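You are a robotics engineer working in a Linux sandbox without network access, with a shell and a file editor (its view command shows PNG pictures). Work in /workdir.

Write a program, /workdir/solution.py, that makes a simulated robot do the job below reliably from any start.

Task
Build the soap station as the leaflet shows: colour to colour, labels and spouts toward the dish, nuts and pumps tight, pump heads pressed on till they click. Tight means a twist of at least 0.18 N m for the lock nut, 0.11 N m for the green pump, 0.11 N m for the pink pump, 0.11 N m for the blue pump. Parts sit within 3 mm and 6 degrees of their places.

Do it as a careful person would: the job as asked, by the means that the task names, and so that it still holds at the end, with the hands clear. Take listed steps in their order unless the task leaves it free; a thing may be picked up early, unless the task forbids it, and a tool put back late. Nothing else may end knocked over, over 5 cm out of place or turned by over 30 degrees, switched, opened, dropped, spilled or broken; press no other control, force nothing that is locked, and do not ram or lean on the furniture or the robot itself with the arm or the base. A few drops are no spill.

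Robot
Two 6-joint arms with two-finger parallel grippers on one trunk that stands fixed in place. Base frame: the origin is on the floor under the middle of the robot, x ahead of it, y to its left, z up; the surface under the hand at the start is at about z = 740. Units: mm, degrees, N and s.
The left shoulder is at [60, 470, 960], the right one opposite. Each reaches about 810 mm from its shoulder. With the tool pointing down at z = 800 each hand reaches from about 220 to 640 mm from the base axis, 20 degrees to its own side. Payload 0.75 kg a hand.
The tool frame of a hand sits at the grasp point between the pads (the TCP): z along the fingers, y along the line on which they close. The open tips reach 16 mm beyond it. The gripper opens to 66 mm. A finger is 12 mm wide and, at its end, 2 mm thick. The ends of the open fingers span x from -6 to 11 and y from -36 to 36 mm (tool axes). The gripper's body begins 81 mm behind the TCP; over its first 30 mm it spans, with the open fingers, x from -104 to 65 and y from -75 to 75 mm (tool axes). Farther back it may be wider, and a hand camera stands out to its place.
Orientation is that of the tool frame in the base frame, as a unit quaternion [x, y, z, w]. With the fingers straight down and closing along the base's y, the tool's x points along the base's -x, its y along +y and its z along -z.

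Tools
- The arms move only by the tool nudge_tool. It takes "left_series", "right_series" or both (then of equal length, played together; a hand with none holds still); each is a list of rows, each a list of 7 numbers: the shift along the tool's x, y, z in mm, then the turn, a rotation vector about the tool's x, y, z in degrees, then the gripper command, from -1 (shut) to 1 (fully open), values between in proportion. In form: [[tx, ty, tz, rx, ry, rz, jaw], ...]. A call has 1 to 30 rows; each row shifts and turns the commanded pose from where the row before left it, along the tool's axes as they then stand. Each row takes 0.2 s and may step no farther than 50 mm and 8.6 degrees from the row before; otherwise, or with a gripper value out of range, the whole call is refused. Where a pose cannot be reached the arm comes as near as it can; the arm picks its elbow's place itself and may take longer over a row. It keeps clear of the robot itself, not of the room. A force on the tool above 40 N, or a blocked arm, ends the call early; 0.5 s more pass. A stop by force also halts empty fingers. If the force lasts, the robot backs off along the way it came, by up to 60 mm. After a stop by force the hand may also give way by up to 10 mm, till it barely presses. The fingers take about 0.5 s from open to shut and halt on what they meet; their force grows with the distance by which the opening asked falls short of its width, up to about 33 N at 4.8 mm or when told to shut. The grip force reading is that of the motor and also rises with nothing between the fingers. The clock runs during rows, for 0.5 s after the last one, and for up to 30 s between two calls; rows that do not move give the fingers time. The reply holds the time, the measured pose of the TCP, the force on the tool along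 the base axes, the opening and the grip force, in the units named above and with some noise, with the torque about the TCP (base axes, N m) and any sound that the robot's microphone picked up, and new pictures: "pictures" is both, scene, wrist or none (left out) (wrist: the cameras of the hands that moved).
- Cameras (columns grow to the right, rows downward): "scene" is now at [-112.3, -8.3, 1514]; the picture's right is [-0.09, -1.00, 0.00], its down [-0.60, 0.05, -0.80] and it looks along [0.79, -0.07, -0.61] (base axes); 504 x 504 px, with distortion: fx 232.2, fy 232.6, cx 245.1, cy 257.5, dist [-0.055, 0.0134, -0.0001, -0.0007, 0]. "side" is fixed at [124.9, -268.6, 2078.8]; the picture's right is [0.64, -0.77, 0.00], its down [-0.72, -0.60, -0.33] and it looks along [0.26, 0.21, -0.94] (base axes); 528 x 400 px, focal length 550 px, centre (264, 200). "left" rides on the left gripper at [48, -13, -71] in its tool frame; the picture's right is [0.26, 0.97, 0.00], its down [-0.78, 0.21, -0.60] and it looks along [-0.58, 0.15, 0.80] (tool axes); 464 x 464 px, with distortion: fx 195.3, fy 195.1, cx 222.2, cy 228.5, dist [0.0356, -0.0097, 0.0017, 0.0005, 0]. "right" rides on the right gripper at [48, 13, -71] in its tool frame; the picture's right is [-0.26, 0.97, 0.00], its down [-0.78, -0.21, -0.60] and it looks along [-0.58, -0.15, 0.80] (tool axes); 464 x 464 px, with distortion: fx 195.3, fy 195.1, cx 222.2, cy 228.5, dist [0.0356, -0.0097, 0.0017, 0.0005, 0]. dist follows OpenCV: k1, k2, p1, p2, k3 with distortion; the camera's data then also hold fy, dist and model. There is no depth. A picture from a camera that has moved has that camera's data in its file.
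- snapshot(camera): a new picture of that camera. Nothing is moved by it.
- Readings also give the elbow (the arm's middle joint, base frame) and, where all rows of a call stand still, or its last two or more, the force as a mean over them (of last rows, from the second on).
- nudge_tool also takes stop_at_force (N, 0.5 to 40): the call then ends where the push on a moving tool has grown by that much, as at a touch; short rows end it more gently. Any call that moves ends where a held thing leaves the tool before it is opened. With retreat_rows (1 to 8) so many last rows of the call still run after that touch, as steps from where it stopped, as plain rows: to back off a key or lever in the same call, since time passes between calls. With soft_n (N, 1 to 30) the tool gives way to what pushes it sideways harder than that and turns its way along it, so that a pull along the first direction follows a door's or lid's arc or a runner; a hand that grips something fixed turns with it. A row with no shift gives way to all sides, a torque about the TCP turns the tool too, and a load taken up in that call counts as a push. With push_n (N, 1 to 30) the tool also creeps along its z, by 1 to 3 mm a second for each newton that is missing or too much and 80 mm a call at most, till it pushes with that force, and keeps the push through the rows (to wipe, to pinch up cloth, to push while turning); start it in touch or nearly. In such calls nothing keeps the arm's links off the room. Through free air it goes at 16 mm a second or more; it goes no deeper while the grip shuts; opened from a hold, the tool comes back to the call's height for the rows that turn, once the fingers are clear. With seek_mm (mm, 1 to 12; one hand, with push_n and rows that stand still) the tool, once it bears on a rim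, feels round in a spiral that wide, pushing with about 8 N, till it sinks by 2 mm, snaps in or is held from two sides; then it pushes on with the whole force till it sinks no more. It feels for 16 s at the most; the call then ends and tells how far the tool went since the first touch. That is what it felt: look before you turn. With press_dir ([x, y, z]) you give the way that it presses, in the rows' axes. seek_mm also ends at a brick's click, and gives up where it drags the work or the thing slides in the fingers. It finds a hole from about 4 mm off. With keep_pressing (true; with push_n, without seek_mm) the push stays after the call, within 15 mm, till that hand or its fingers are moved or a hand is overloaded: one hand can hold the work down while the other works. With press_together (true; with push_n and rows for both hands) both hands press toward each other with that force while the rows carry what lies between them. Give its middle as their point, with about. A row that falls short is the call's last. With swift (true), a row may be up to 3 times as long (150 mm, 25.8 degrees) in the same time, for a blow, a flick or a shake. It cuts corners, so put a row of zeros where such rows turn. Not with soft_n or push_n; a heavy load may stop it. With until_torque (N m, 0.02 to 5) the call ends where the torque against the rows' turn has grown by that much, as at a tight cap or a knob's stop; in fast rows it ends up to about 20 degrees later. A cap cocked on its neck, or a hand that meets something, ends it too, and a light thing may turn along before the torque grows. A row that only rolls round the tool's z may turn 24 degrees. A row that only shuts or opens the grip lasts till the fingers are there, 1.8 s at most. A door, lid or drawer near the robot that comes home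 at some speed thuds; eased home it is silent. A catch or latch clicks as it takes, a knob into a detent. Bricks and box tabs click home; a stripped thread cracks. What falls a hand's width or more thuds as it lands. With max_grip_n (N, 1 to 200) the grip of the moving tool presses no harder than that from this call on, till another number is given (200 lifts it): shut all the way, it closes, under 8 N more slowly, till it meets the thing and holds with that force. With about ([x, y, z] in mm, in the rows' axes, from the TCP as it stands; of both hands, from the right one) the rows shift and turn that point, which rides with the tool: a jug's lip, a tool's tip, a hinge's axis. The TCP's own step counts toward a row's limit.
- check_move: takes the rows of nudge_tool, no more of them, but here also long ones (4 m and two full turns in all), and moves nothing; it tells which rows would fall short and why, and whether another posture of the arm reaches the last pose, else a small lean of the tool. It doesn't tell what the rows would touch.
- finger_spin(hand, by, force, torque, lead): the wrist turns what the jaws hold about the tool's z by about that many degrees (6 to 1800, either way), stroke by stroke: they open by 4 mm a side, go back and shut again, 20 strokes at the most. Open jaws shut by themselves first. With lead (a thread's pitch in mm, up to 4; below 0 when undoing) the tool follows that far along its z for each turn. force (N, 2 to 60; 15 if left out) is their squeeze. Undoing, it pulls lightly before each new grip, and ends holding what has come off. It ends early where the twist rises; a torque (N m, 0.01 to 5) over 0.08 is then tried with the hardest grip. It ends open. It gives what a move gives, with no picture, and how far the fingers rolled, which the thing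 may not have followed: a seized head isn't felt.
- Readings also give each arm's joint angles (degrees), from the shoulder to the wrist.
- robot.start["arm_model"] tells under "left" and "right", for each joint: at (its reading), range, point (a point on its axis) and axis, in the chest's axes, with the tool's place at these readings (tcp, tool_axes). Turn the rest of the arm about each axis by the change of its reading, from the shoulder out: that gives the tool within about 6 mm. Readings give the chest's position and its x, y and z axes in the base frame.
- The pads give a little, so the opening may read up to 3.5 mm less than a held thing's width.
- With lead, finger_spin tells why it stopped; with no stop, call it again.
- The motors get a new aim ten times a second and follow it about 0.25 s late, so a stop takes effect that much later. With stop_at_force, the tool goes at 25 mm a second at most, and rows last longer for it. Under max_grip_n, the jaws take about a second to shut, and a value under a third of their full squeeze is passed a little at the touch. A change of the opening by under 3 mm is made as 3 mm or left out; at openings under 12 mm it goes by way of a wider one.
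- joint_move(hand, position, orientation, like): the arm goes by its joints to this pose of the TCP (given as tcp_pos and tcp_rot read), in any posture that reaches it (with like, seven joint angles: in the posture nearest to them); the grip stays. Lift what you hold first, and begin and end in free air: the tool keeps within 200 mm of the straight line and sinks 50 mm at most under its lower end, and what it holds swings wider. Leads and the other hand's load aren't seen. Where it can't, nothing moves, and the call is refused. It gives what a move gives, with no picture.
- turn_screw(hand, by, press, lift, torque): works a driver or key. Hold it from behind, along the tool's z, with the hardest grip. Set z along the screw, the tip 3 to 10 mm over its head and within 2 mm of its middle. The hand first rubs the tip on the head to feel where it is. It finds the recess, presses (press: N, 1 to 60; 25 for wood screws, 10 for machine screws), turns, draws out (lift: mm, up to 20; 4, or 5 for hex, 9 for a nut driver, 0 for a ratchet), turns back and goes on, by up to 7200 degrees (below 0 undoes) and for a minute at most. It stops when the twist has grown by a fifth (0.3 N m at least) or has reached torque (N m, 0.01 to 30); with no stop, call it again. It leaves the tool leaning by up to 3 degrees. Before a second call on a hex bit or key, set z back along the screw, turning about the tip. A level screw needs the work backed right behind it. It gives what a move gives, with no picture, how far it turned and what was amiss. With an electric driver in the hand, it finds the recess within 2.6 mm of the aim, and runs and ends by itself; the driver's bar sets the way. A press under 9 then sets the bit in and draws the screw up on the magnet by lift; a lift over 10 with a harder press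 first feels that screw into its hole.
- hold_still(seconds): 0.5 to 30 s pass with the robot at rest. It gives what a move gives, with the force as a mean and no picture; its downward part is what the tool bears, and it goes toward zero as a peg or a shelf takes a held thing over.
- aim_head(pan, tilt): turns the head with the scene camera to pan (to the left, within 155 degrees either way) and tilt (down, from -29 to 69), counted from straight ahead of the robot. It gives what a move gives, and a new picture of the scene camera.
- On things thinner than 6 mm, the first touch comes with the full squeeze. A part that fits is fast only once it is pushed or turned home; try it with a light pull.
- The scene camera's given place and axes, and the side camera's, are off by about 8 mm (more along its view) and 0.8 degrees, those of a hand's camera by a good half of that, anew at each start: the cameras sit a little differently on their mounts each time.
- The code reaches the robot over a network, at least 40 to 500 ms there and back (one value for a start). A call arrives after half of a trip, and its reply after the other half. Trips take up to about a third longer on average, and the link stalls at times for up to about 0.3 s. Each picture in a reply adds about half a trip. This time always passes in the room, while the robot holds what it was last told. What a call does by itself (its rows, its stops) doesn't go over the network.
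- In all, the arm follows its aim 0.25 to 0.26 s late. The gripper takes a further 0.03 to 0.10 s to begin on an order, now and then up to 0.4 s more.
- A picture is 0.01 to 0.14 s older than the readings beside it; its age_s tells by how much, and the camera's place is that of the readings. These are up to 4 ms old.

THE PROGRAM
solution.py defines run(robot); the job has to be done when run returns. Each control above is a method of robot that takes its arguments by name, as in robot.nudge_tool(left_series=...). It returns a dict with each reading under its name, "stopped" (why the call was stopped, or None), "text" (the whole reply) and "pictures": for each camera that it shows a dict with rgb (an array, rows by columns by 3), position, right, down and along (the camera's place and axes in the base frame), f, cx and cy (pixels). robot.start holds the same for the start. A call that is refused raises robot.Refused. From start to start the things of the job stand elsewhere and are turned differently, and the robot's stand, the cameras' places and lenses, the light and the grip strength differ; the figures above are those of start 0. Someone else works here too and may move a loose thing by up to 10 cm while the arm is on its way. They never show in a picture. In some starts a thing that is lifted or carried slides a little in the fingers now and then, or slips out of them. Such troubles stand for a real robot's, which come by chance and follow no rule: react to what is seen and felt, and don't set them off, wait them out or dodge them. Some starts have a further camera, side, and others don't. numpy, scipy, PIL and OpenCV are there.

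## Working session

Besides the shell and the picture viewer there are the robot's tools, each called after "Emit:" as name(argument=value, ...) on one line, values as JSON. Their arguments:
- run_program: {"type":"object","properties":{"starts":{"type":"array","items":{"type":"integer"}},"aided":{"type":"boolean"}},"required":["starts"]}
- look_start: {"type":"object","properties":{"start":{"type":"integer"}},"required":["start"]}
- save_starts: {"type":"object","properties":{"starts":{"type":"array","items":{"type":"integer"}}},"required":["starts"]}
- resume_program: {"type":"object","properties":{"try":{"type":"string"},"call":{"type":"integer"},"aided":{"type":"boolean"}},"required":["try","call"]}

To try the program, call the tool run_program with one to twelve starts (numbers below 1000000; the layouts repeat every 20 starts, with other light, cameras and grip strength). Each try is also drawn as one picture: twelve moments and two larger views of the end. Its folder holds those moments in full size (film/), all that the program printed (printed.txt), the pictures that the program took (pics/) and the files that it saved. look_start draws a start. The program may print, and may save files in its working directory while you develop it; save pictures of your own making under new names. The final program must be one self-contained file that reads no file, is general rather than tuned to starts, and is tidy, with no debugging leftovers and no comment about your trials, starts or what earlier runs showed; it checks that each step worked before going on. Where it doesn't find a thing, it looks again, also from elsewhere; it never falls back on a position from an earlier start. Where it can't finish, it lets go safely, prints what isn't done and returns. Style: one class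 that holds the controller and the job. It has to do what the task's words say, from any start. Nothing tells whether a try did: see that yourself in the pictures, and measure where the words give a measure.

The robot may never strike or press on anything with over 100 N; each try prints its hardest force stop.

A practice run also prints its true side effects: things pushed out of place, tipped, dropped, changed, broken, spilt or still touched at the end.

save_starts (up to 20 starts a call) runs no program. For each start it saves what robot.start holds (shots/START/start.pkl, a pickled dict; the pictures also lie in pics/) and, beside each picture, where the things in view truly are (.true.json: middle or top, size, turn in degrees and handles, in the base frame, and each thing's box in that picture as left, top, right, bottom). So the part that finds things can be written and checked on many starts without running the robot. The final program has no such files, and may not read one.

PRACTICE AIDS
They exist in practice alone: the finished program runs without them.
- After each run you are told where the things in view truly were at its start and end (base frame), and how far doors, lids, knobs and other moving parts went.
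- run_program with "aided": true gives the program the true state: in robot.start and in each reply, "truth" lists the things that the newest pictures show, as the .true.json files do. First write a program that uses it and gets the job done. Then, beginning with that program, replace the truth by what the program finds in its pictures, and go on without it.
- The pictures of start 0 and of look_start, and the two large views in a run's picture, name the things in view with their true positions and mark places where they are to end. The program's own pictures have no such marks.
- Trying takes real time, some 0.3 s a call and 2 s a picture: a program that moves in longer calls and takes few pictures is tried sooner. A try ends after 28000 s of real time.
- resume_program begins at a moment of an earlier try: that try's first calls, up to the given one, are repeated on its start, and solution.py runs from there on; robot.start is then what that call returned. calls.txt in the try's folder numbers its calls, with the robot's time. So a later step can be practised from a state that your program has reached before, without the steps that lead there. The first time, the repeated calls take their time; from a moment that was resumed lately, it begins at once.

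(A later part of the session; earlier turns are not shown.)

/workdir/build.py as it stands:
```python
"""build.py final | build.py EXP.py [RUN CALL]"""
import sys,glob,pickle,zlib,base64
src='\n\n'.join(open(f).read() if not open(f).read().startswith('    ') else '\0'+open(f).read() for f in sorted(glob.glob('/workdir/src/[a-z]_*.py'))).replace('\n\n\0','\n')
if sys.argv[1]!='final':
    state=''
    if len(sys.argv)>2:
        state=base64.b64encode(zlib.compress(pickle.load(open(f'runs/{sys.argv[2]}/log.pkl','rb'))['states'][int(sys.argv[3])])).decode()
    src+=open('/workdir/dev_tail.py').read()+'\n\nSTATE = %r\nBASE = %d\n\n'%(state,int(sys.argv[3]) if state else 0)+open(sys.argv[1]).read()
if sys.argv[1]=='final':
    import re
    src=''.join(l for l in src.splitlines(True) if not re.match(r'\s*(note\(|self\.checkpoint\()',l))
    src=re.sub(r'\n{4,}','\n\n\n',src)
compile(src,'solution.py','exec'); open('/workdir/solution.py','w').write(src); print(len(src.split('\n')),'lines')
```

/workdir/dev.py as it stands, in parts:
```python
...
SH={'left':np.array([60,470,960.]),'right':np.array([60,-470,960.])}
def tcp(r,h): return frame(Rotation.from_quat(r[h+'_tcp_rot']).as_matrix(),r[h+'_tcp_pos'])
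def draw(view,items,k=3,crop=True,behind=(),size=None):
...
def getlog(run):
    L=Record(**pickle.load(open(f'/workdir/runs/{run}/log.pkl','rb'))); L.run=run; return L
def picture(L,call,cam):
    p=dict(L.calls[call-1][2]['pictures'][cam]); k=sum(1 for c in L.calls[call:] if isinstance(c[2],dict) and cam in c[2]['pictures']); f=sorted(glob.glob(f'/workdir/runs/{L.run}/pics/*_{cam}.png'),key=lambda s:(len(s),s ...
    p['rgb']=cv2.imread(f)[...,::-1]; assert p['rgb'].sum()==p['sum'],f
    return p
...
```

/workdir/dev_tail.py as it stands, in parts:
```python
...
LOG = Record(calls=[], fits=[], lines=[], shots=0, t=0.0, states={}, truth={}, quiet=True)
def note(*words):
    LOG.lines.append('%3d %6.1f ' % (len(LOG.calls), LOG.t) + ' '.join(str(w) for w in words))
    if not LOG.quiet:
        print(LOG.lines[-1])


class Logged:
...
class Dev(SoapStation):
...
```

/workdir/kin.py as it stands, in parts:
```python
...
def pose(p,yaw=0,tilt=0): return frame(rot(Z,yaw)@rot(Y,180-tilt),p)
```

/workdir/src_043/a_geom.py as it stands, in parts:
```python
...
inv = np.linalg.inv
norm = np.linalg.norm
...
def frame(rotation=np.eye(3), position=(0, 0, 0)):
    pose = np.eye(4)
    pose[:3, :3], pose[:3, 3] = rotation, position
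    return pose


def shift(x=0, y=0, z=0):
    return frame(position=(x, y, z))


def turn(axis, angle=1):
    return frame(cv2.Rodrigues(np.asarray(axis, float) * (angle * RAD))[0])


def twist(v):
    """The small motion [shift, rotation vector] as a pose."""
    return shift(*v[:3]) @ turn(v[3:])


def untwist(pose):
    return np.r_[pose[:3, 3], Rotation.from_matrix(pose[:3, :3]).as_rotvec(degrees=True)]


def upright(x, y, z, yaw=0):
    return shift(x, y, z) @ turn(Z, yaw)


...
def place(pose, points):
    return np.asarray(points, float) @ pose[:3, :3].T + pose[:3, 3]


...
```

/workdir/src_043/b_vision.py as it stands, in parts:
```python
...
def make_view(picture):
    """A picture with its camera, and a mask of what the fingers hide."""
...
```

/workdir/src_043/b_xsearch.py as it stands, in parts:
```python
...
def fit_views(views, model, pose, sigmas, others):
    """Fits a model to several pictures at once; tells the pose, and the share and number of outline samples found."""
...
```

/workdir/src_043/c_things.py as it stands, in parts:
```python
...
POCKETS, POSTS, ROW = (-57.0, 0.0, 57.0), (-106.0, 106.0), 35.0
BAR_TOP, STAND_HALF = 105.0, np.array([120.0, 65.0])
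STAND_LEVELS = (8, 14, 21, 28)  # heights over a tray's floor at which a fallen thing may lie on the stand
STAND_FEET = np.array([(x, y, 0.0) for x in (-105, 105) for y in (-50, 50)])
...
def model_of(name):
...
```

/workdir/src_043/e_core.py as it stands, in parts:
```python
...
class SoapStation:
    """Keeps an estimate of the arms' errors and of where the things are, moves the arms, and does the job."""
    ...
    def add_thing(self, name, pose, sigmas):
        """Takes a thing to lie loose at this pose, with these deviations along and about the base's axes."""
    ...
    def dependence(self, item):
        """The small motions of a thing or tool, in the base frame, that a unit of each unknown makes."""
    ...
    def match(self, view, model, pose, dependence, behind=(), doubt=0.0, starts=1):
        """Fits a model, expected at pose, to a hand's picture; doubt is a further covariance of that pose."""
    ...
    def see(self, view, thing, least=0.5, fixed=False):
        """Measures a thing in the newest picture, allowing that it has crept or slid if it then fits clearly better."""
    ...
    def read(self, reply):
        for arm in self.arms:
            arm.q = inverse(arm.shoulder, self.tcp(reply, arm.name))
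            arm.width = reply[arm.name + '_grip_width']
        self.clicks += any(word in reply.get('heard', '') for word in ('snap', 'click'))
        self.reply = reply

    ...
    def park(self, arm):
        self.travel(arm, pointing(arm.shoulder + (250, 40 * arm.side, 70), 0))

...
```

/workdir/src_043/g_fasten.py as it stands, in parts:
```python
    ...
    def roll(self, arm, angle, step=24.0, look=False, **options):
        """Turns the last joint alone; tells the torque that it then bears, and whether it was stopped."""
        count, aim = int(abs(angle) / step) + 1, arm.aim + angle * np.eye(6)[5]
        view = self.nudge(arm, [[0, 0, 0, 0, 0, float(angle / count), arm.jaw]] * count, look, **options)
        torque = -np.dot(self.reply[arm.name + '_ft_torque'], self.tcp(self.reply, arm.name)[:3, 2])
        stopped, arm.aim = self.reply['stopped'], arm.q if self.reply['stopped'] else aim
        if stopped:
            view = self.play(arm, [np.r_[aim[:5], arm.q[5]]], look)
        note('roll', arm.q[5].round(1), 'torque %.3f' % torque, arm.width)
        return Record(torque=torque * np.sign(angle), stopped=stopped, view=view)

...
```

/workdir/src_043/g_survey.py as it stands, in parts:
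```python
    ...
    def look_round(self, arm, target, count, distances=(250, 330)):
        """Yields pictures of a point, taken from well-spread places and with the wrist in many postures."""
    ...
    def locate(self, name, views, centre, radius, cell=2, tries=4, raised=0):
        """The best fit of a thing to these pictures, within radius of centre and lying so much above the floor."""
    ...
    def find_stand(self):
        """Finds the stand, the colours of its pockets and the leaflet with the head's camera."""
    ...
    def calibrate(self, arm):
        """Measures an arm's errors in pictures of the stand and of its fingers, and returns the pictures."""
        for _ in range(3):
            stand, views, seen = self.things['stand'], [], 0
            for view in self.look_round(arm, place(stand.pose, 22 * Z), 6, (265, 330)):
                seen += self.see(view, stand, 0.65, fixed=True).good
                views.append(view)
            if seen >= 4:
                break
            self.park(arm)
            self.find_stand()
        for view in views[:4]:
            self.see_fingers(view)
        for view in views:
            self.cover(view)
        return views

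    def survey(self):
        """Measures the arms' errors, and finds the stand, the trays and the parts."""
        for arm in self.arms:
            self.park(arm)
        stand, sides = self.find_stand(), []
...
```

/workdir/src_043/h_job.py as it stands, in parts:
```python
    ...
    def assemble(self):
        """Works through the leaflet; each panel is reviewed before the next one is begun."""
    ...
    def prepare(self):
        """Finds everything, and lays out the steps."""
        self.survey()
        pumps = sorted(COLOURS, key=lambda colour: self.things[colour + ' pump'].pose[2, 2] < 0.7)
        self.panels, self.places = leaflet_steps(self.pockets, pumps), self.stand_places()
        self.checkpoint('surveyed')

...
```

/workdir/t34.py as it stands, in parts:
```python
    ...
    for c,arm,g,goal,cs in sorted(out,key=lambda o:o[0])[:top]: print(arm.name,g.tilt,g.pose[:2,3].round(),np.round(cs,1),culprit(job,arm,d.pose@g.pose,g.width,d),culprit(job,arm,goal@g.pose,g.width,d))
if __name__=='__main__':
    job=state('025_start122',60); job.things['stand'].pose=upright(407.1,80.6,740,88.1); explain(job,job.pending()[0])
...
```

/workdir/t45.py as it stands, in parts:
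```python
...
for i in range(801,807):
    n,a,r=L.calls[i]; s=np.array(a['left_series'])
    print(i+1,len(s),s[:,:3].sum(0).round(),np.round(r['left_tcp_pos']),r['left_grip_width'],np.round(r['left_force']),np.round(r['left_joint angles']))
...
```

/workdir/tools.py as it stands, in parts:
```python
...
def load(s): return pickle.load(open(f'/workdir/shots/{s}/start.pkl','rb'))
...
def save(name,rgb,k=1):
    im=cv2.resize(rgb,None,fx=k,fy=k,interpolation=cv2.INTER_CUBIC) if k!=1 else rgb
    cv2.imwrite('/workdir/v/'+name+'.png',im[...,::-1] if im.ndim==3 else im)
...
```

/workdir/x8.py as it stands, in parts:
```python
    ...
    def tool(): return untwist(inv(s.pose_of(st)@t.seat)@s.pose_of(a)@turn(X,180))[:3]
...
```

```bash
cd /workdir && cat > replay.py <<'EOF'
"""replay.py RUN STARTLOG N: feeds the recorded pictures of a try to the dev build"""
from dev import *
import sys,json,glob
from PIL import Image
def pic(f):
    d=json.load(open(f)); d['rgb']=np.array(Image.open(f[:-5]+'.png').convert('RGB')); return d
class Done(BaseException): pass
class Replay:
    class Refused(Exception): pass
    def __init__(s,run,start,n):
        s.start=start; s.files=[f for f in sorted(glob.glob(f'runs/{run}/pics/*.json')) if '/000_' not in f and 'true' not in f][:n]
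        s.tool={a:SoapStation.tcp(start,a) for a in('left','right')}; s.cmd=dict(s.tool); s.w={a:66. for a in s.tool}
        s.mount={a:inv(s.tool[a])@make_view(start['pictures'][a]).pose for a in s.tool}
    def reply(s,pictures):
        r=dict(stopped=None,pictures=pictures)
        for a,t in s.tool.items(): r.update({a+'_tcp_pos':t[:3,3],a+'_tcp_rot':Rotation.from_matrix(t[:3,:3]).as_quat(),a+'_grip_width':s.w[a],a+'_force':[0,0,0],a+'_ft_torque':[0,0,0]})
        return r
    def next(s,name):
        if not s.files or name not in s.files[0].split('/')[-1]: note('replay ends',s.files[:1]); raise Done
        f=s.files.pop(0); note('pic',f.split('/')[-1]); return pic(f)
    def aim_head(s,**k): return s.reply({'scene':s.next('scene')})
    def nudge_tool(s,pictures,**k):
        a='left' if 'left_series' in k else 'right'
        for row in k[a+'_series']: s.cmd[a]=s.cmd[a]@twist(np.array(row[:6])); s.w[a]=33*(row[6]+1)
        s.tool[a]=s.cmd[a]
        if pictures=='none': return s.reply({})
        p=s.next(a); s.tool[a]=make_view(p).pose@inv(s.mount[a]); note('   off cmd',untwist(inv(s.cmd[a])@s.tool[a]).round()); return s.reply({a:p})
if __name__=='__main__':
    import dev
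    start=getlog(sys.argv[2]).start
    job=Dev(Logged(Replay(sys.argv[1],start,int(sys.argv[3]))))
    try: job.prepare(); job.assemble()
    except Done: pass
    pickle.dump(vars(LOG),open('replay.pkl','wb')); open('/tmp/replay.txt','w').write('\n'.join(LOG.lines))
EOF
head -12 dev.py; timeout 550 python replay.py 043_start291 044_start291 45 2>&1 | tail -5; grep -v " fit \| pic \|off cmd" /tmp/replay.txt | cut -c1-170 | tail -42
```

```text
import glob
open('/tmp/all.py','w').write('\n'.join(open(_f).read() for _f in sorted(glob.glob('/workdir/src/[a-z]_*.py')))); exec(compile(open('/tmp/all.py').read(),'/tmp/all.py','exec'))
import pickle, json, time
from tools import load, truth, save, sheet, zoom, pic
np.set_printoptions(precision=2,suppress=True,linewidth=200)
SH={'left':np.array([60,470,960.]),'right':np.array([60,-470,960.])}
def tcp(r,h): return frame(Rotation.from_quat(r[h+'_tcp_rot']).as_matrix(),r[h+'_tcp_pos'])
def draw(view,items,k=3,crop=True,behind=(),size=None):
    S=[project_edges(view,m,p,behind) for m,p in items]; S=[s for s in S if s is not None]
    im=cv2.resize(view.rgb.clip(0,255).astype('uint8'),None,fx=k,fy=k,interpolation=cv2.INTER_CUBIC)
    for s in S:
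        o,pl=find_edges(view,s,2)
 26    0.0 label green bottle [ 0.   -2.49  1.44 -0.91]
 26    0.0 locate pink bottle share 0.77 n 333 [614.36 448.24 744.35   0.21   0.21  89.73] 0
 26    0.0 label pink bottle [ 0.   -0.78  0.95 -2.23]
 26    0.0 locate blue bottle share 0.83 n 325 [642.09 371.08 744.89   0.06  -0.19 117.02] 0
 30    0.0 label blue bottle [ 0.67 -2.27 -2.38  0.  ]
 30    0.0 locate green head share 0.78 n 228 [478.25 317.58 744.26  -0.29  -0.01 -26.56] 0
 30    0.0 locate pink head share 0.84 n 190 [477.97 392.31 745.26   0.05  -0.03 -25.04] 0
 30    0.0 locate blue head share 0.76 n 166 [478.21 466.13 744.52  -0.08   0.02 -26.13] 0
 30    0.0 locate green pump share 0.70 n 196 [581.14 365.18 759.25 -27.56  87.13  27.45] 0
 30    0.0 locate pink pump share 0.84 n 239 [542.54 299.65 817.85  -0.08  -0.18   1.59] 0
 30    0.0 locate blue pump share 0.87 n 370 [542.42 448.58 818.16   0.04   0.23   0.64] 0
 30    0.0 locate parts tray share 0.93 n 403 [ 576.85 -174.08  734.65   -0.42   -0.19 -179.93] 0
 30    0.0 locate bar share 0.94 n 1113 [ 577.7  -247.73  754.63    0.04    0.26    0.05] 0
 30    0.0 locate dish share 0.92 n 391 [ 527.23 -100.7   744.8     0.48    0.31    0.18] 0
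 30    0.0 locate grid share 0.87 n 638 [ 540.52 -171.52  743.58    0.93   -0.44  175.85] 0
 30    0.0 locate nut 1 share 0.83 n 216 [ 647.85 -105.24  741.99    0.16   -0.18    0.05] 0
 30    0.0 locate nut 2 share 0.78 n 195 [ 647.73 -173.4   741.64    0.05   -0.04    0.08] 0
 30    0.0 label green bottle [ 2.44 -3.71  0.   -2.22]
 30    0.0 label pink bottle [ 0.95 -2.96  0.   -0.78]
 30    0.0 label blue bottle [ 0.   -1.   -1.38 -0.85]
 30    0.0 ===== surveyed
 30    0.0 drag left 40 40 [100.    41.43] 24 [644.53  84.36 739.99  -0.06  -0.04  90.66] [540.29  83.88 740.     0.     0.    73.11] [532.29  14.92 740.     0.     0.   
 31    0.0 TROUBLE the stand is not where it was
 36    0.0 locate bottle tray share 0.85 n 144 [576.75 373.49 739.06   0.37   0.53   0.23] 0
 36    0.0 locate parts tray share 0.70 n 37 [ 579.61 -156.09  737.65   -0.09   -0.1    -0.45] 0
 42    0.0 locate bottle tray share 0.50 n 20 [578.78 341.58 739.73   0.06  -0.03   2.18] 0
 42    0.0 locate parts tray share 0.96 n 261 [ 577.76 -176.25  734.38    0.23   -0.15    0.09] 0
 42    0.0 locate dish share 0.96 n 352 [ 527.55 -100.16  744.76    0.35   -0.01   -0.03] 0
 42    0.0 ===== put dish
 42    0.0 drag left 40 40 [100.    41.43] 24 [644.44  84.19 739.99  -0.07  -0.04  90.67] [540.29  82.79 740.     0.     0.    73.12] [532.29  14.92 740.     0.     0.   
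 44    0.0 TROUBLE the stand is not where it was
 50    0.0 locate bottle tray share 0.80 n 62 [577.75 370.84 740.09  -0.02   0.23  -0.03] 0
 50    0.0 locate parts tray share 0.74 n 39 [ 593.98 -177.75  739.85    0.02   -0.     90.02] 0
 56    0.0 locate bottle tray share 0.63 n 40 [579.21 376.03 739.52   0.35   0.16   0.15] 0
 56    0.0 locate parts tray share 0.93 n 293 [ 577.46 -173.93  736.08    0.02    0.49    0.03] 0
 56    0.0 locate dish share 0.97 n 364 [ 528.02 -100.39  744.47    0.24   -0.15   -0.03] 0
 56    0.0 ===== put dish
 56    0.0 drag left 40 40 [100.    41.43] 23 [644.65  84.04 739.99  -0.07  -0.05  90.65] [540.29  83.95 740.     0.     0.    76.03] [532.29  14.92 740.     0.     0.   
 58    0.0 TROUBLE the stand is not where it was
 65    0.0 locate bottle tray share 0.79 n 129 [579.31 369.35 739.43  -0.56  -0.47   0.06] 0
 65    0.0 locate parts tray share 0.83 n 47 [ 576.6  -176.93  736.46   -0.21   -0.07    0.1 ] 0
 66    0.0 replay ends []
```

```bash
cd /workdir && grep "locate stand\|fit stand" /tmp/replay.txt | cut -c1-110 | head -34; cat > t52.py <<'EOF'
from dev import *
import sys,glob
from replay import pic
FLIP=shift(y=2*ROW)@turn(Z,180)
job=Dev.__new__(Dev); job.things={}; job.arms=[]; job.trays=[]
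for d in sorted(glob.glob('runs/04[0-4]_start*')):
    f=sorted(x for x in glob.glob(d+'/pics/*_scene.json') if '/000_' not in x)
    if not f: continue
    v=make_view(pic(f[0])); s=job.locate('stand',[v],(480,0),400,4,12)
    o=fit_views([v],model_of('stand'),s.pose@FLIP,(6,6,2,.5,.5,4),[])
    print(d[-12:],len(f),'%.2f n%d | flip %.2f n%d'%(s.share,s.count,o.share,o.count),untwist(s.pose)[[0,1,5]].round(),flush=True)
EOF
timeout 500 python t52.py
```

```text
  3    0.0 locate stand share 0.75 n 103 [651.07  92.05 740.94  -0.06  -0.27  91.03] 0
  4    0.0    fit stand BAD share 0.61 n 273 off 1.4 [ 0.2  5.   5.3 -0.  -1.8 -1. ]
  5    0.0    fit stand ok  share 0.67 n 256 off 0.8 [ 2.6 11.9 -4.   0.3 -1.  -1.4]
  6    0.0    fit stand ok  share 0.68 n 288 off 1.7 [-3.   3.8  5.6 -0.5  0.1 -0.6]
  7    0.0    fit stand ok  share 0.68 n 303 off 1.6 [-3.4 -1.5  1.9 -0.5  0.2  0.2]
  8    0.0    fit stand ok  share 0.69 n 321 off 1.2 [-0.5  0.3  0.1 -0.2  0.1 -0. ]
  9    0.0    fit stand BAD share 0.64 n 364 off 1.6 [ 0.4  1.3 -0.7 -0.1 -0.  -0. ]
 10    0.0    fit stand BAD share 0.55 n 234 off 0.9 [-0.4 -0.5  0.1  0.1 -0.1  0.1]
 12    0.0    fit stand BAD share 1.00 n 6 off 0.3 [-0.1  0.3 -0.   0.  -0.   0. ]
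 13    0.0    fit stand BAD share 0.42 n 70 off 1.5 [-1.   1.2  1.6  0.1  0.2 -0.1]
 14    0.0    fit stand ok  share 0.69 n 165 off 0.7 [-0.5 -0.3  0.7  0.   0.1 -0.1]
 16    0.0    fit stand ok  share 0.68 n 286 off 1.0 [-0.7 -1.   2.1  0.5  0.2 -1.3]
 17    0.0    fit stand ok  share 0.67 n 262 off 0.9 [-0.4 -0.3  0.6 -0.2  0.1 -0.1]
 18    0.0    fit stand ok  share 0.75 n 298 off 0.8 [-0.6  0.3 -0.3  0.  -0.1  0. ]
 19    0.0    fit stand ok  share 0.69 n 287 off 0.6 [-0.2 -0.5  0.2 -0.  -0.   0. ]
 20    0.0    fit stand ok  share 0.74 n 278 off 0.9 [ 0.2 -0.3  0.2 -0.2 -0.   0. ]
 21    0.0    fit stand ok  share 0.76 n 285 off 0.6 [ 0.2 -0.1 -0.2 -0.1 -0.   0. ]
 22    0.0    fit stand ok  share 0.77 n 144 off 1.4 [-0.1 -2.3  0.8 -0.2  0.  -0. ]
 23    0.0    fit stand BAD share 0.52 n 74 off 1.3 [ 0.9  0.5  0.1  0.1 -0.1  0.1]
 24    0.0    fit stand BAD share 0.02 n 1 off 0.0 [ 0. -0.  0. -0.  0. -0.]
 25    0.0    fit stand BAD share 0.63 n 23 off 0.9 [ 0.1  1.2 -1.1  0.   0.   0. ]
 26    0.0    fit stand BAD share 0.30 n 36 off 0.5 [-0.2 -0.3 -0.3 -0.  -0.   0. ]
 31    0.0    fit stand BAD share 0.41 n 146 off 0.7 [ 0.1  0.4 -0.4 -0.   0.  -0. ]
 35    0.0    fit stand ok  share 0.63 n 281 off 1.0 [-0.2 -0.7  0.3 -0.1 -0.   0.1]
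 36    0.0    fit stand ok  share 0.72 n 366 off 0.6 [-0.  -0.1  0.1 -0.1 -0.  -0.1]
 44    0.0    fit stand BAD share 0.43 n 157 off 0.6 [-0.1  0.1 -0.2 -0.   0.   0. ]
 49    0.0    fit stand ok  share 0.74 n 348 off 0.5 [-0.1 -0.1  0.3 -0.   0.  -0. ]
 50    0.0    fit stand ok  share 0.70 n 330 off 1.4 [ 0.3  0.6 -0.6 -0.1 -0.  -0. ]
 58    0.0    fit stand BAD share 0.43 n 158 off 0.5 [ 0.1 -0.1 -0.1 -0.  -0.   0.1]
 64    0.0    fit stand ok  share 0.62 n 263 off 0.8 [ 0.  -0.5  0.2 -0.1 -0.   0. ]
 65    0.0    fit stand ok  share 0.69 n 339 off 0.9 [-0.2  0.  -0.2 -0.1 -0.   0. ]
040_start240 6 0.78 n123 | flip 0.58 n92 [520.   6. 176.]
040_start243 1 0.80 n125 | flip 0.61 n95 [592.  90.  -1.]
040_start245 1 0.80 n136 | flip 0.52 n91 [432.  90. 142.]
040_start247 1 0.80 n132 | flip 0.59 n98 [464. 101. 174.]
040_start249 1 0.81 n164 | flip 0.50 n107 [447.  17. 100.]
040_start250 1 0.89 n164 | flip 0.68 n120 [363. 155. -98.]
040_start252 1 0.84 n153 | flip 0.69 n118 [464.  92. -93.]
040_start253 1 0.77 n139 | flip 0.50 n94 [442. -30. 104.]
040_start255 1 0.72 n99 | flip 0.55 n75 [535.  50.  20.]
040_start257 1 0.80 n143 | flip 0.50 n93 [552.  75.  74.]
042_start260 1 0.87 n158 | flip 0.60 n109 [544.  -7. 177.]
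042_start261 1 0.87 n156 | flip 0.62 n108 [411.  56. -34.]
042_start262 1 0.78 n124 | flip 0.57 n92 [477.  85.  14.]
042_start264 1 0.85 n163 | flip 0.58 n113 [447. 149.  25.]
042_start266 1 0.70 n115 | flip 0.49 n84 [498. 124.  88.]
042_start268 1 0.67 n99 | flip 0.55 n84 [598. 105. 123.]
042_start269 1 0.69 n118 | flip 0.48 n85 [469.   5. 100.]
042_start270 1 0.87 n157 | flip 0.69 n118 [363. 149. -99.]
042_start271 1 0.85 n151 | flip 0.71 n119 [587.  90. -89.]
042_start276 1 0.87 n157 | flip 0.62 n109 [432. 106. -18.]
042_start278 1 0.82 n132 | flip 0.60 n97 [521.  55.  12.]
042_start279 1 0.75 n106 | flip 0.57 n80 [ 472.   42. -172.]
043_start281 1 0.88 n174 | flip 0.64 n124 [414.  64. -34.]
043_start283 1 0.63 n86 | flip 0.54 n73 [594.  78.  -2.]
043_start285 1 0.74 n119 | flip 0.50 n83 [451. 103. 143.]
043_start286 1 0.84 n165 | flip 0.50 n102 [477. 129.  87.]
043_start287 1 0.80 n150 | flip 0.60 n112 [451.  85. 173.]
043_start291 1 0.75 n103 | flip 0.73 n107 [651.  92.  91.]
043_start292 1 0.82 n138 | flip 0.68 n107 [481.  80. -92.]
043_start293 1 0.79 n165 | flip 0.50 n109 [445. -55. 104.]
043_start294 1 0.78 n132 | flip 0.57 n97 [428. -17.  13.]
043_start295 1 0.83 n148 | flip 0.57 n103 [533.  53.  20.]
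043_start297 1 0.71 n133 | flip 0.47 n92 [564.  39.  72.]
043_start299 1 0.80 n128 | flip 0.60 n95 [ 458.   62. -171.]
044_start291 1 0.77 n112 | flip 0.68 n93 [576.  90. -89.]
```

```bash
cd /workdir && python - <<'EOF'
from PIL import Image
a=Image.open('runs/043_start291/pics/004_scene.png'); print(a.size)
b=Image.open('runs/043_start291/pics/005_left.png')
W=Image.new('RGB',(1100,464)); W.paste(a.crop((170,170,329,286)).resize((636,464),Image.BICUBIC),(0,0)); W.paste(b,(636,0)); W.save('v/a.png')
EOF
```

```text
(504, 504)
```

View /workdir/v/a.png

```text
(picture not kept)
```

```bash
cd /workdir && cat > e1.py <<'EOF'
def S(f,a,b):
    p='src/'+f; s=open(p).read(); assert s.count(a)==1,(f,a,s.count(a)); open(p,'w').write(s.replace(a,b))
S('g_survey.py','''        """Measures an arm's errors in pictures of the stand and of its fingers, and returns the pictures."""
        for _ in range(3):
            stand, views, seen = self.things['stand'], [], 0
            for view in self.look_round(arm, place(stand.pose, 22 * Z), 6, (265, 330)):
                seen += self.see(view, stand, 0.65, fixed=True).good
                views.append(view)
            if seen >= 4:
                break
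            self.park(arm)
            self.find_stand()
''','''        """Measures an arm's errors in pictures of the stand and of its fingers, and returns the pictures.

        From afar the stand looks much the same either way round its row of pockets, so both are compared here.
        """
        for _ in range(4):
            stand, views, fits, rivals = self.things['stand'], [], [], []
            for view in self.look_round(arm, place(stand.pose, 22 * Z), 6, (265, 330)):
                fits.append(self.see(view, stand, 0.65, fixed=True))
                rivals.append(self.match(view, stand.model, stand.pose @ ABOUT_FACE, self.dependence(stand)))
                views.append(view)
            note('way round', np.round([fit.share for fit in fits], 2), np.round([fit.share for fit in rivals], 2))
            if sum(rival.share > max(fit.share, 0.65) for fit, rival in zip(fits, rivals)) >= 4:
                self.add_thing('stand', stand.pose @ ABOUT_FACE, (12, 12, 0.3, 0.1, 0.1, 1.5))
                self.pockets = dict(zip(reversed(self.pockets), POCKETS))
            elif sum(fit.good for fit in fits) >= 4:
                break
            else:
                self.park(arm)
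                self.find_stand()
''')
S('c_things.py','''STAND_LEVELS =''','''ABOUT_FACE = upright(0, 2 * ROW, 0, 180)  # turns the stand round the middle of its row of pockets
STAND_LEVELS =''')
EOF
python e1.py && cat > t53.py <<'EOF'
from replay import *
import dev
for run,log in [a.split(':') if ':' in a else (a,a) for a in sys.argv[1:]]:
    LOG.lines.clear(); LOG.calls.clear()
    job=Dev(Logged(Replay(run,getlog(log).start,7)))
    try: job.prepare()
    except Done: pass
    print(run,[l[11:] for l in LOG.lines if 'way round' in l],untwist(job.things['stand'].pose)[[0,1,5]].round(),list(job.pockets),flush=True)
EOF
timeout 500 python t53.py 043_start291:044_start291 044_start291 042_start271 042_start268 042_start266 042_start270 042_start260 042_start279 040_start255
```

```text
043_start291 ['way round [0.61 0.67 0.68 0.68 0.69 0.64] [0.97 0.98 0.99 0.98 0.95 0.98]'] [576.  84. -89.] ['green', 'pink', 'blue']
044_start291 ['way round [0.97 0.99 0.98 0.94 0.96 0.98] [0.61 0.62 0.7  0.76 0.69 0.61]'] [576.  84. -89.] ['green', 'pink', 'blue']
042_start271 ['way round [0.98 0.96 0.99 0.96 0.97 0.96] [0.6  0.68 0.72 0.77 0.76 0.65]'] [576.  84. -89.] ['green', 'pink', 'blue']
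042_start268 ['way round [0.97 0.97 0.99 0.92 0.84 0.98] [0.71 0.66 0.66 0.65 0.51 0.65]'] [596. 108. 124.] ['green', 'pink', 'blue']
042_start266 ['way round [1.   0.96 0.96 0.87 0.96 0.97] [0.61 0.6  0.6  0.51 0.64 0.69]'] [472. 122.  86.] ['green', 'pink', 'blue']
042_start270 ['way round [0.88 0.95 0.97 1.   0.93 0.94] [0.57 0.7  0.64 0.67 0.63 0.62]'] [356. 151. -98.] ['green', 'pink', 'blue']
042_start260 ['way round [0.92 0.95 0.94 0.96 0.94 0.96] [0.61 0.83 0.8  0.71 0.65 0.58]'] [526.   4. 177.] ['green', 'pink', 'blue']
042_start279 ['way round [0.97 0.96 0.95 0.96 0.95 0.94] [0.67 0.67 0.76 0.68 0.78 0.62]'] [ 447.   38. -172.] ['green', 'pink', 'blue']
040_start255 ['way round [0.81 0.8  0.78 0.77 0.81 0.77] [0.57 0.55 0.48 0.51 0.6  0.52]'] [517.  42.  20.] ['green', 'pink', 'blue']
```

```bash
cd /workdir && cat > t54.py <<'EOF'
from replay import *
start=getlog('044_start291').start
mount={a:inv(SoapStation.tcp(start,a))@make_view(start['pictures'][a]).pose for a in('left','right')}
for run in sys.argv[1:]:
    seq=[]
    for f in sorted(glob.glob(f'runs/{run}/pics/*.json'),key=lambda f:int(f.split('/')[-1].split('_')[0])):
        n,a=f.split('/')[-1][:-5].split('_')[:2]
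        if a not in mount: continue
        d=json.load(open(f)); cam=frame(np.array([d['right'],d['down'],d['along']]).T,d['position']); t=cam@inv(mount[a])
        seq.append((int(n),a[0],t[:3,3]))
    print(run,len(seq))
    k=25
    while k<len(seq):
        j=k
        while j<len(seq) and seq[j][2][2]>900 and (j==k or norm(seq[j][2]-seq[j-1][2])>45): j+=1
        if j-k>=6: print('  ',j-k,'high from',seq[k][0],'after',[(n,a,p.round().astype(int).tolist()) for n,a,p in seq[k-3:k]])
        k=max(j,k+1)
EOF
python t54.py 043_start294 043_start286 043_start287
```

```text
043_start294 327
   11 high from 164 after [(153, 'l', [315, 5, 794]), (156, 'l', [316, 4, 776]), (163, 'l', [310, 11, 843])]
   8 high from 673 after [(662, 'r', [288, -16, 936]), (664, 'r', [289, -17, 908]), (667, 'r', [291, -12, 853])]
043_start286 368
   7 high from 162 after [(152, 'r', [427, -52, 770]), (153, 'r', [425, -53, 768]), (156, 'r', [423, -56, 800])]
043_start287 479
   13 high from 171 after [(154, 'r', [375, 67, 785]), (156, 'r', [373, 67, 785]), (169, 'r', [376, 77, 823])]
   12 high from 197 after [(187, 'l', [376, 92, 829]), (189, 'l', [379, 94, 809]), (192, 'l', [381, 93, 789])]
   12 high from 259 after [(251, 'l', [362, 51, 996]), (252, 'l', [378, 89, 828]), (255, 'l', [379, 88, 810])]
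   17 high from 285 after [(274, 'l', [380, 89, 810]), (277, 'l', [379, 89, 786]), (279, 'l', [382, 81, 789])]
   8 high from 328 after [(318, 'l', [375, 111, 785]), (320, 'l', [377, 109, 789]), (327, 'l', [375, 109, 817])]
   12 high from 358 after [(349, 'r', [375, 66, 800]), (350, 'r', [376, 66, 799]), (356, 'r', [376, 63, 824])]
```

```bash
cd /workdir && cat > t55.py <<'EOF'
import sys,glob
from PIL import Image,ImageDraw
items=[a.split(':') for a in sys.argv[1:]]; s=300; cols=4
W=Image.new('RGB',(s*cols,s*((len(items)-1)//cols+1)))
for k,(run,n) in enumerate(items):
    f=glob.glob(f'runs/043_start{run}/pics/{int(n):03d}_*.png')[0]; im=Image.open(f).convert('RGB').crop((60,20,400,360)).resize((s,s),Image.LANCZOS)
    ImageDraw.Draw(im).text((3,3),run+' '+n,fill='yellow'); W.paste(im,(k%cols*s,k//cols*s))
W.save('v/a.png')
EOF
python t55.py 294:664 294:667 294:673 294:156 286:152 286:153 286:156 286:162 287:156 287:192 287:279 287:320
```

```text
(no output)
```

View /workdir/v/a.png

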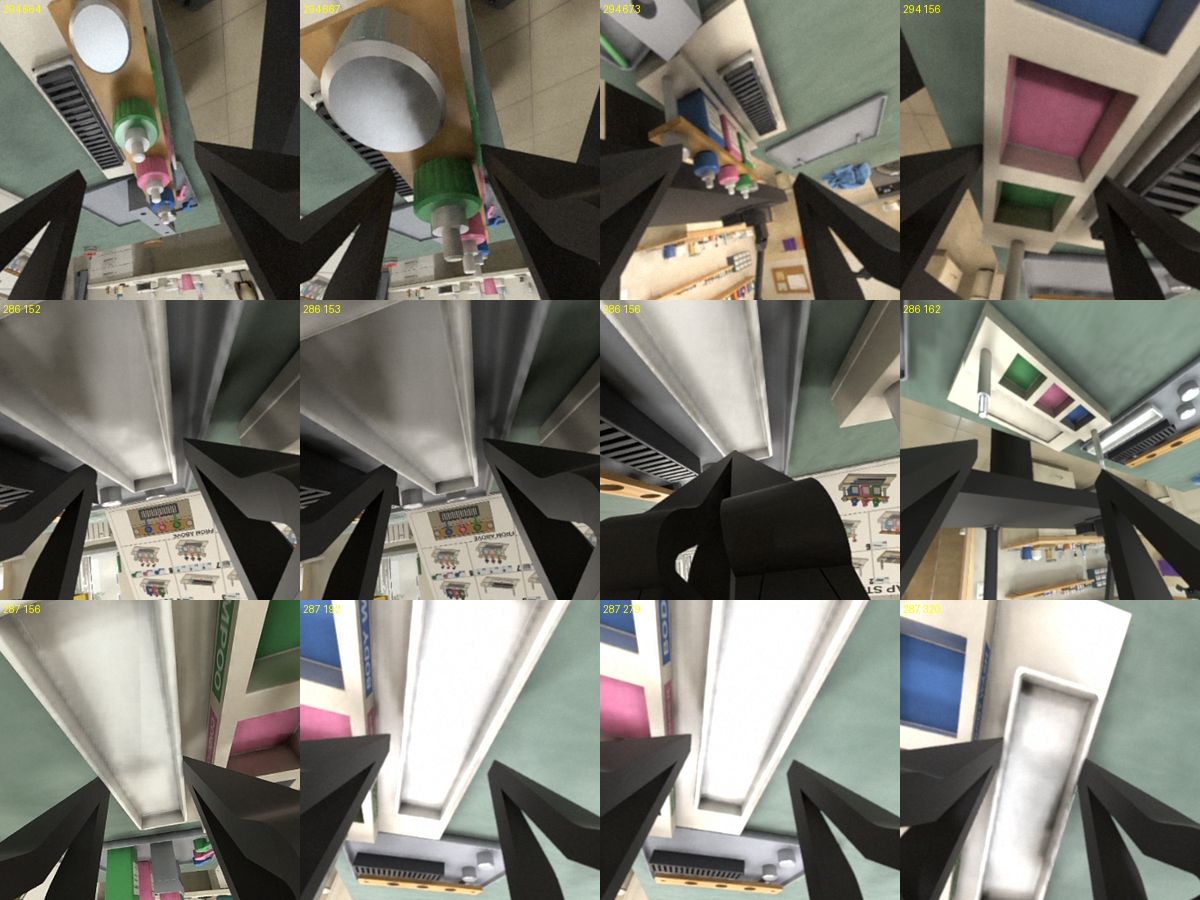

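```bash
cd /workdir && python build.py final && python lint.py && cp solution.py final_045.py && cp -r src src_045 && diff final_043.py final_045.py
```

```text
2306 lines
once: ['__init__', 'run']
attrs never read {None}
blank runs []
524a525
> ABOUT_FACE = upright(0, 2 * ROW, 0, 180)  # turns the stand round the middle of its row of pockets
1910,1912c1911,1916
<         """Measures an arm's errors in pictures of the stand and of its fingers, and returns the pictures."""
<         for _ in range(3):
<             stand, views, seen = self.things['stand'], [], 0
---
>         """Measures an arm's errors in pictures of the stand and of its fingers, and returns the pictures.
> 
>         From afar the stand looks much the same either way round its row of pockets, so both are compared here.
>         """
>         for _ in range(4):
>             stand, views, fits, rivals = self.things['stand'], [], [], []
1914c1918,1919
<                 seen += self.see(view, stand, 0.65, fixed=True).good
---
>                 fits.append(self.see(view, stand, 0.65, fixed=True))
>                 rivals.append(self.match(view, stand.model, stand.pose @ ABOUT_FACE, self.dependence(stand)))
1916c1921,1924
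<             if seen >= 4:
---
>             if sum(rival.share > max(fit.share, 0.65) for fit, rival in zip(fits, rivals)) >= 4:
>                 self.add_thing('stand', stand.pose @ ABOUT_FACE, (12, 12, 0.3, 0.1, 0.1, 1.5))
>                 self.pockets = dict(zip(reversed(self.pockets), POCKETS))
>             elif sum(fit.good for fit in fits) >= 4:
1918,1919c1926,1928
<             self.park(arm)
<             self.find_stand()
---
>             else:
>                 self.park(arm)
>                 self.find_stand()
```

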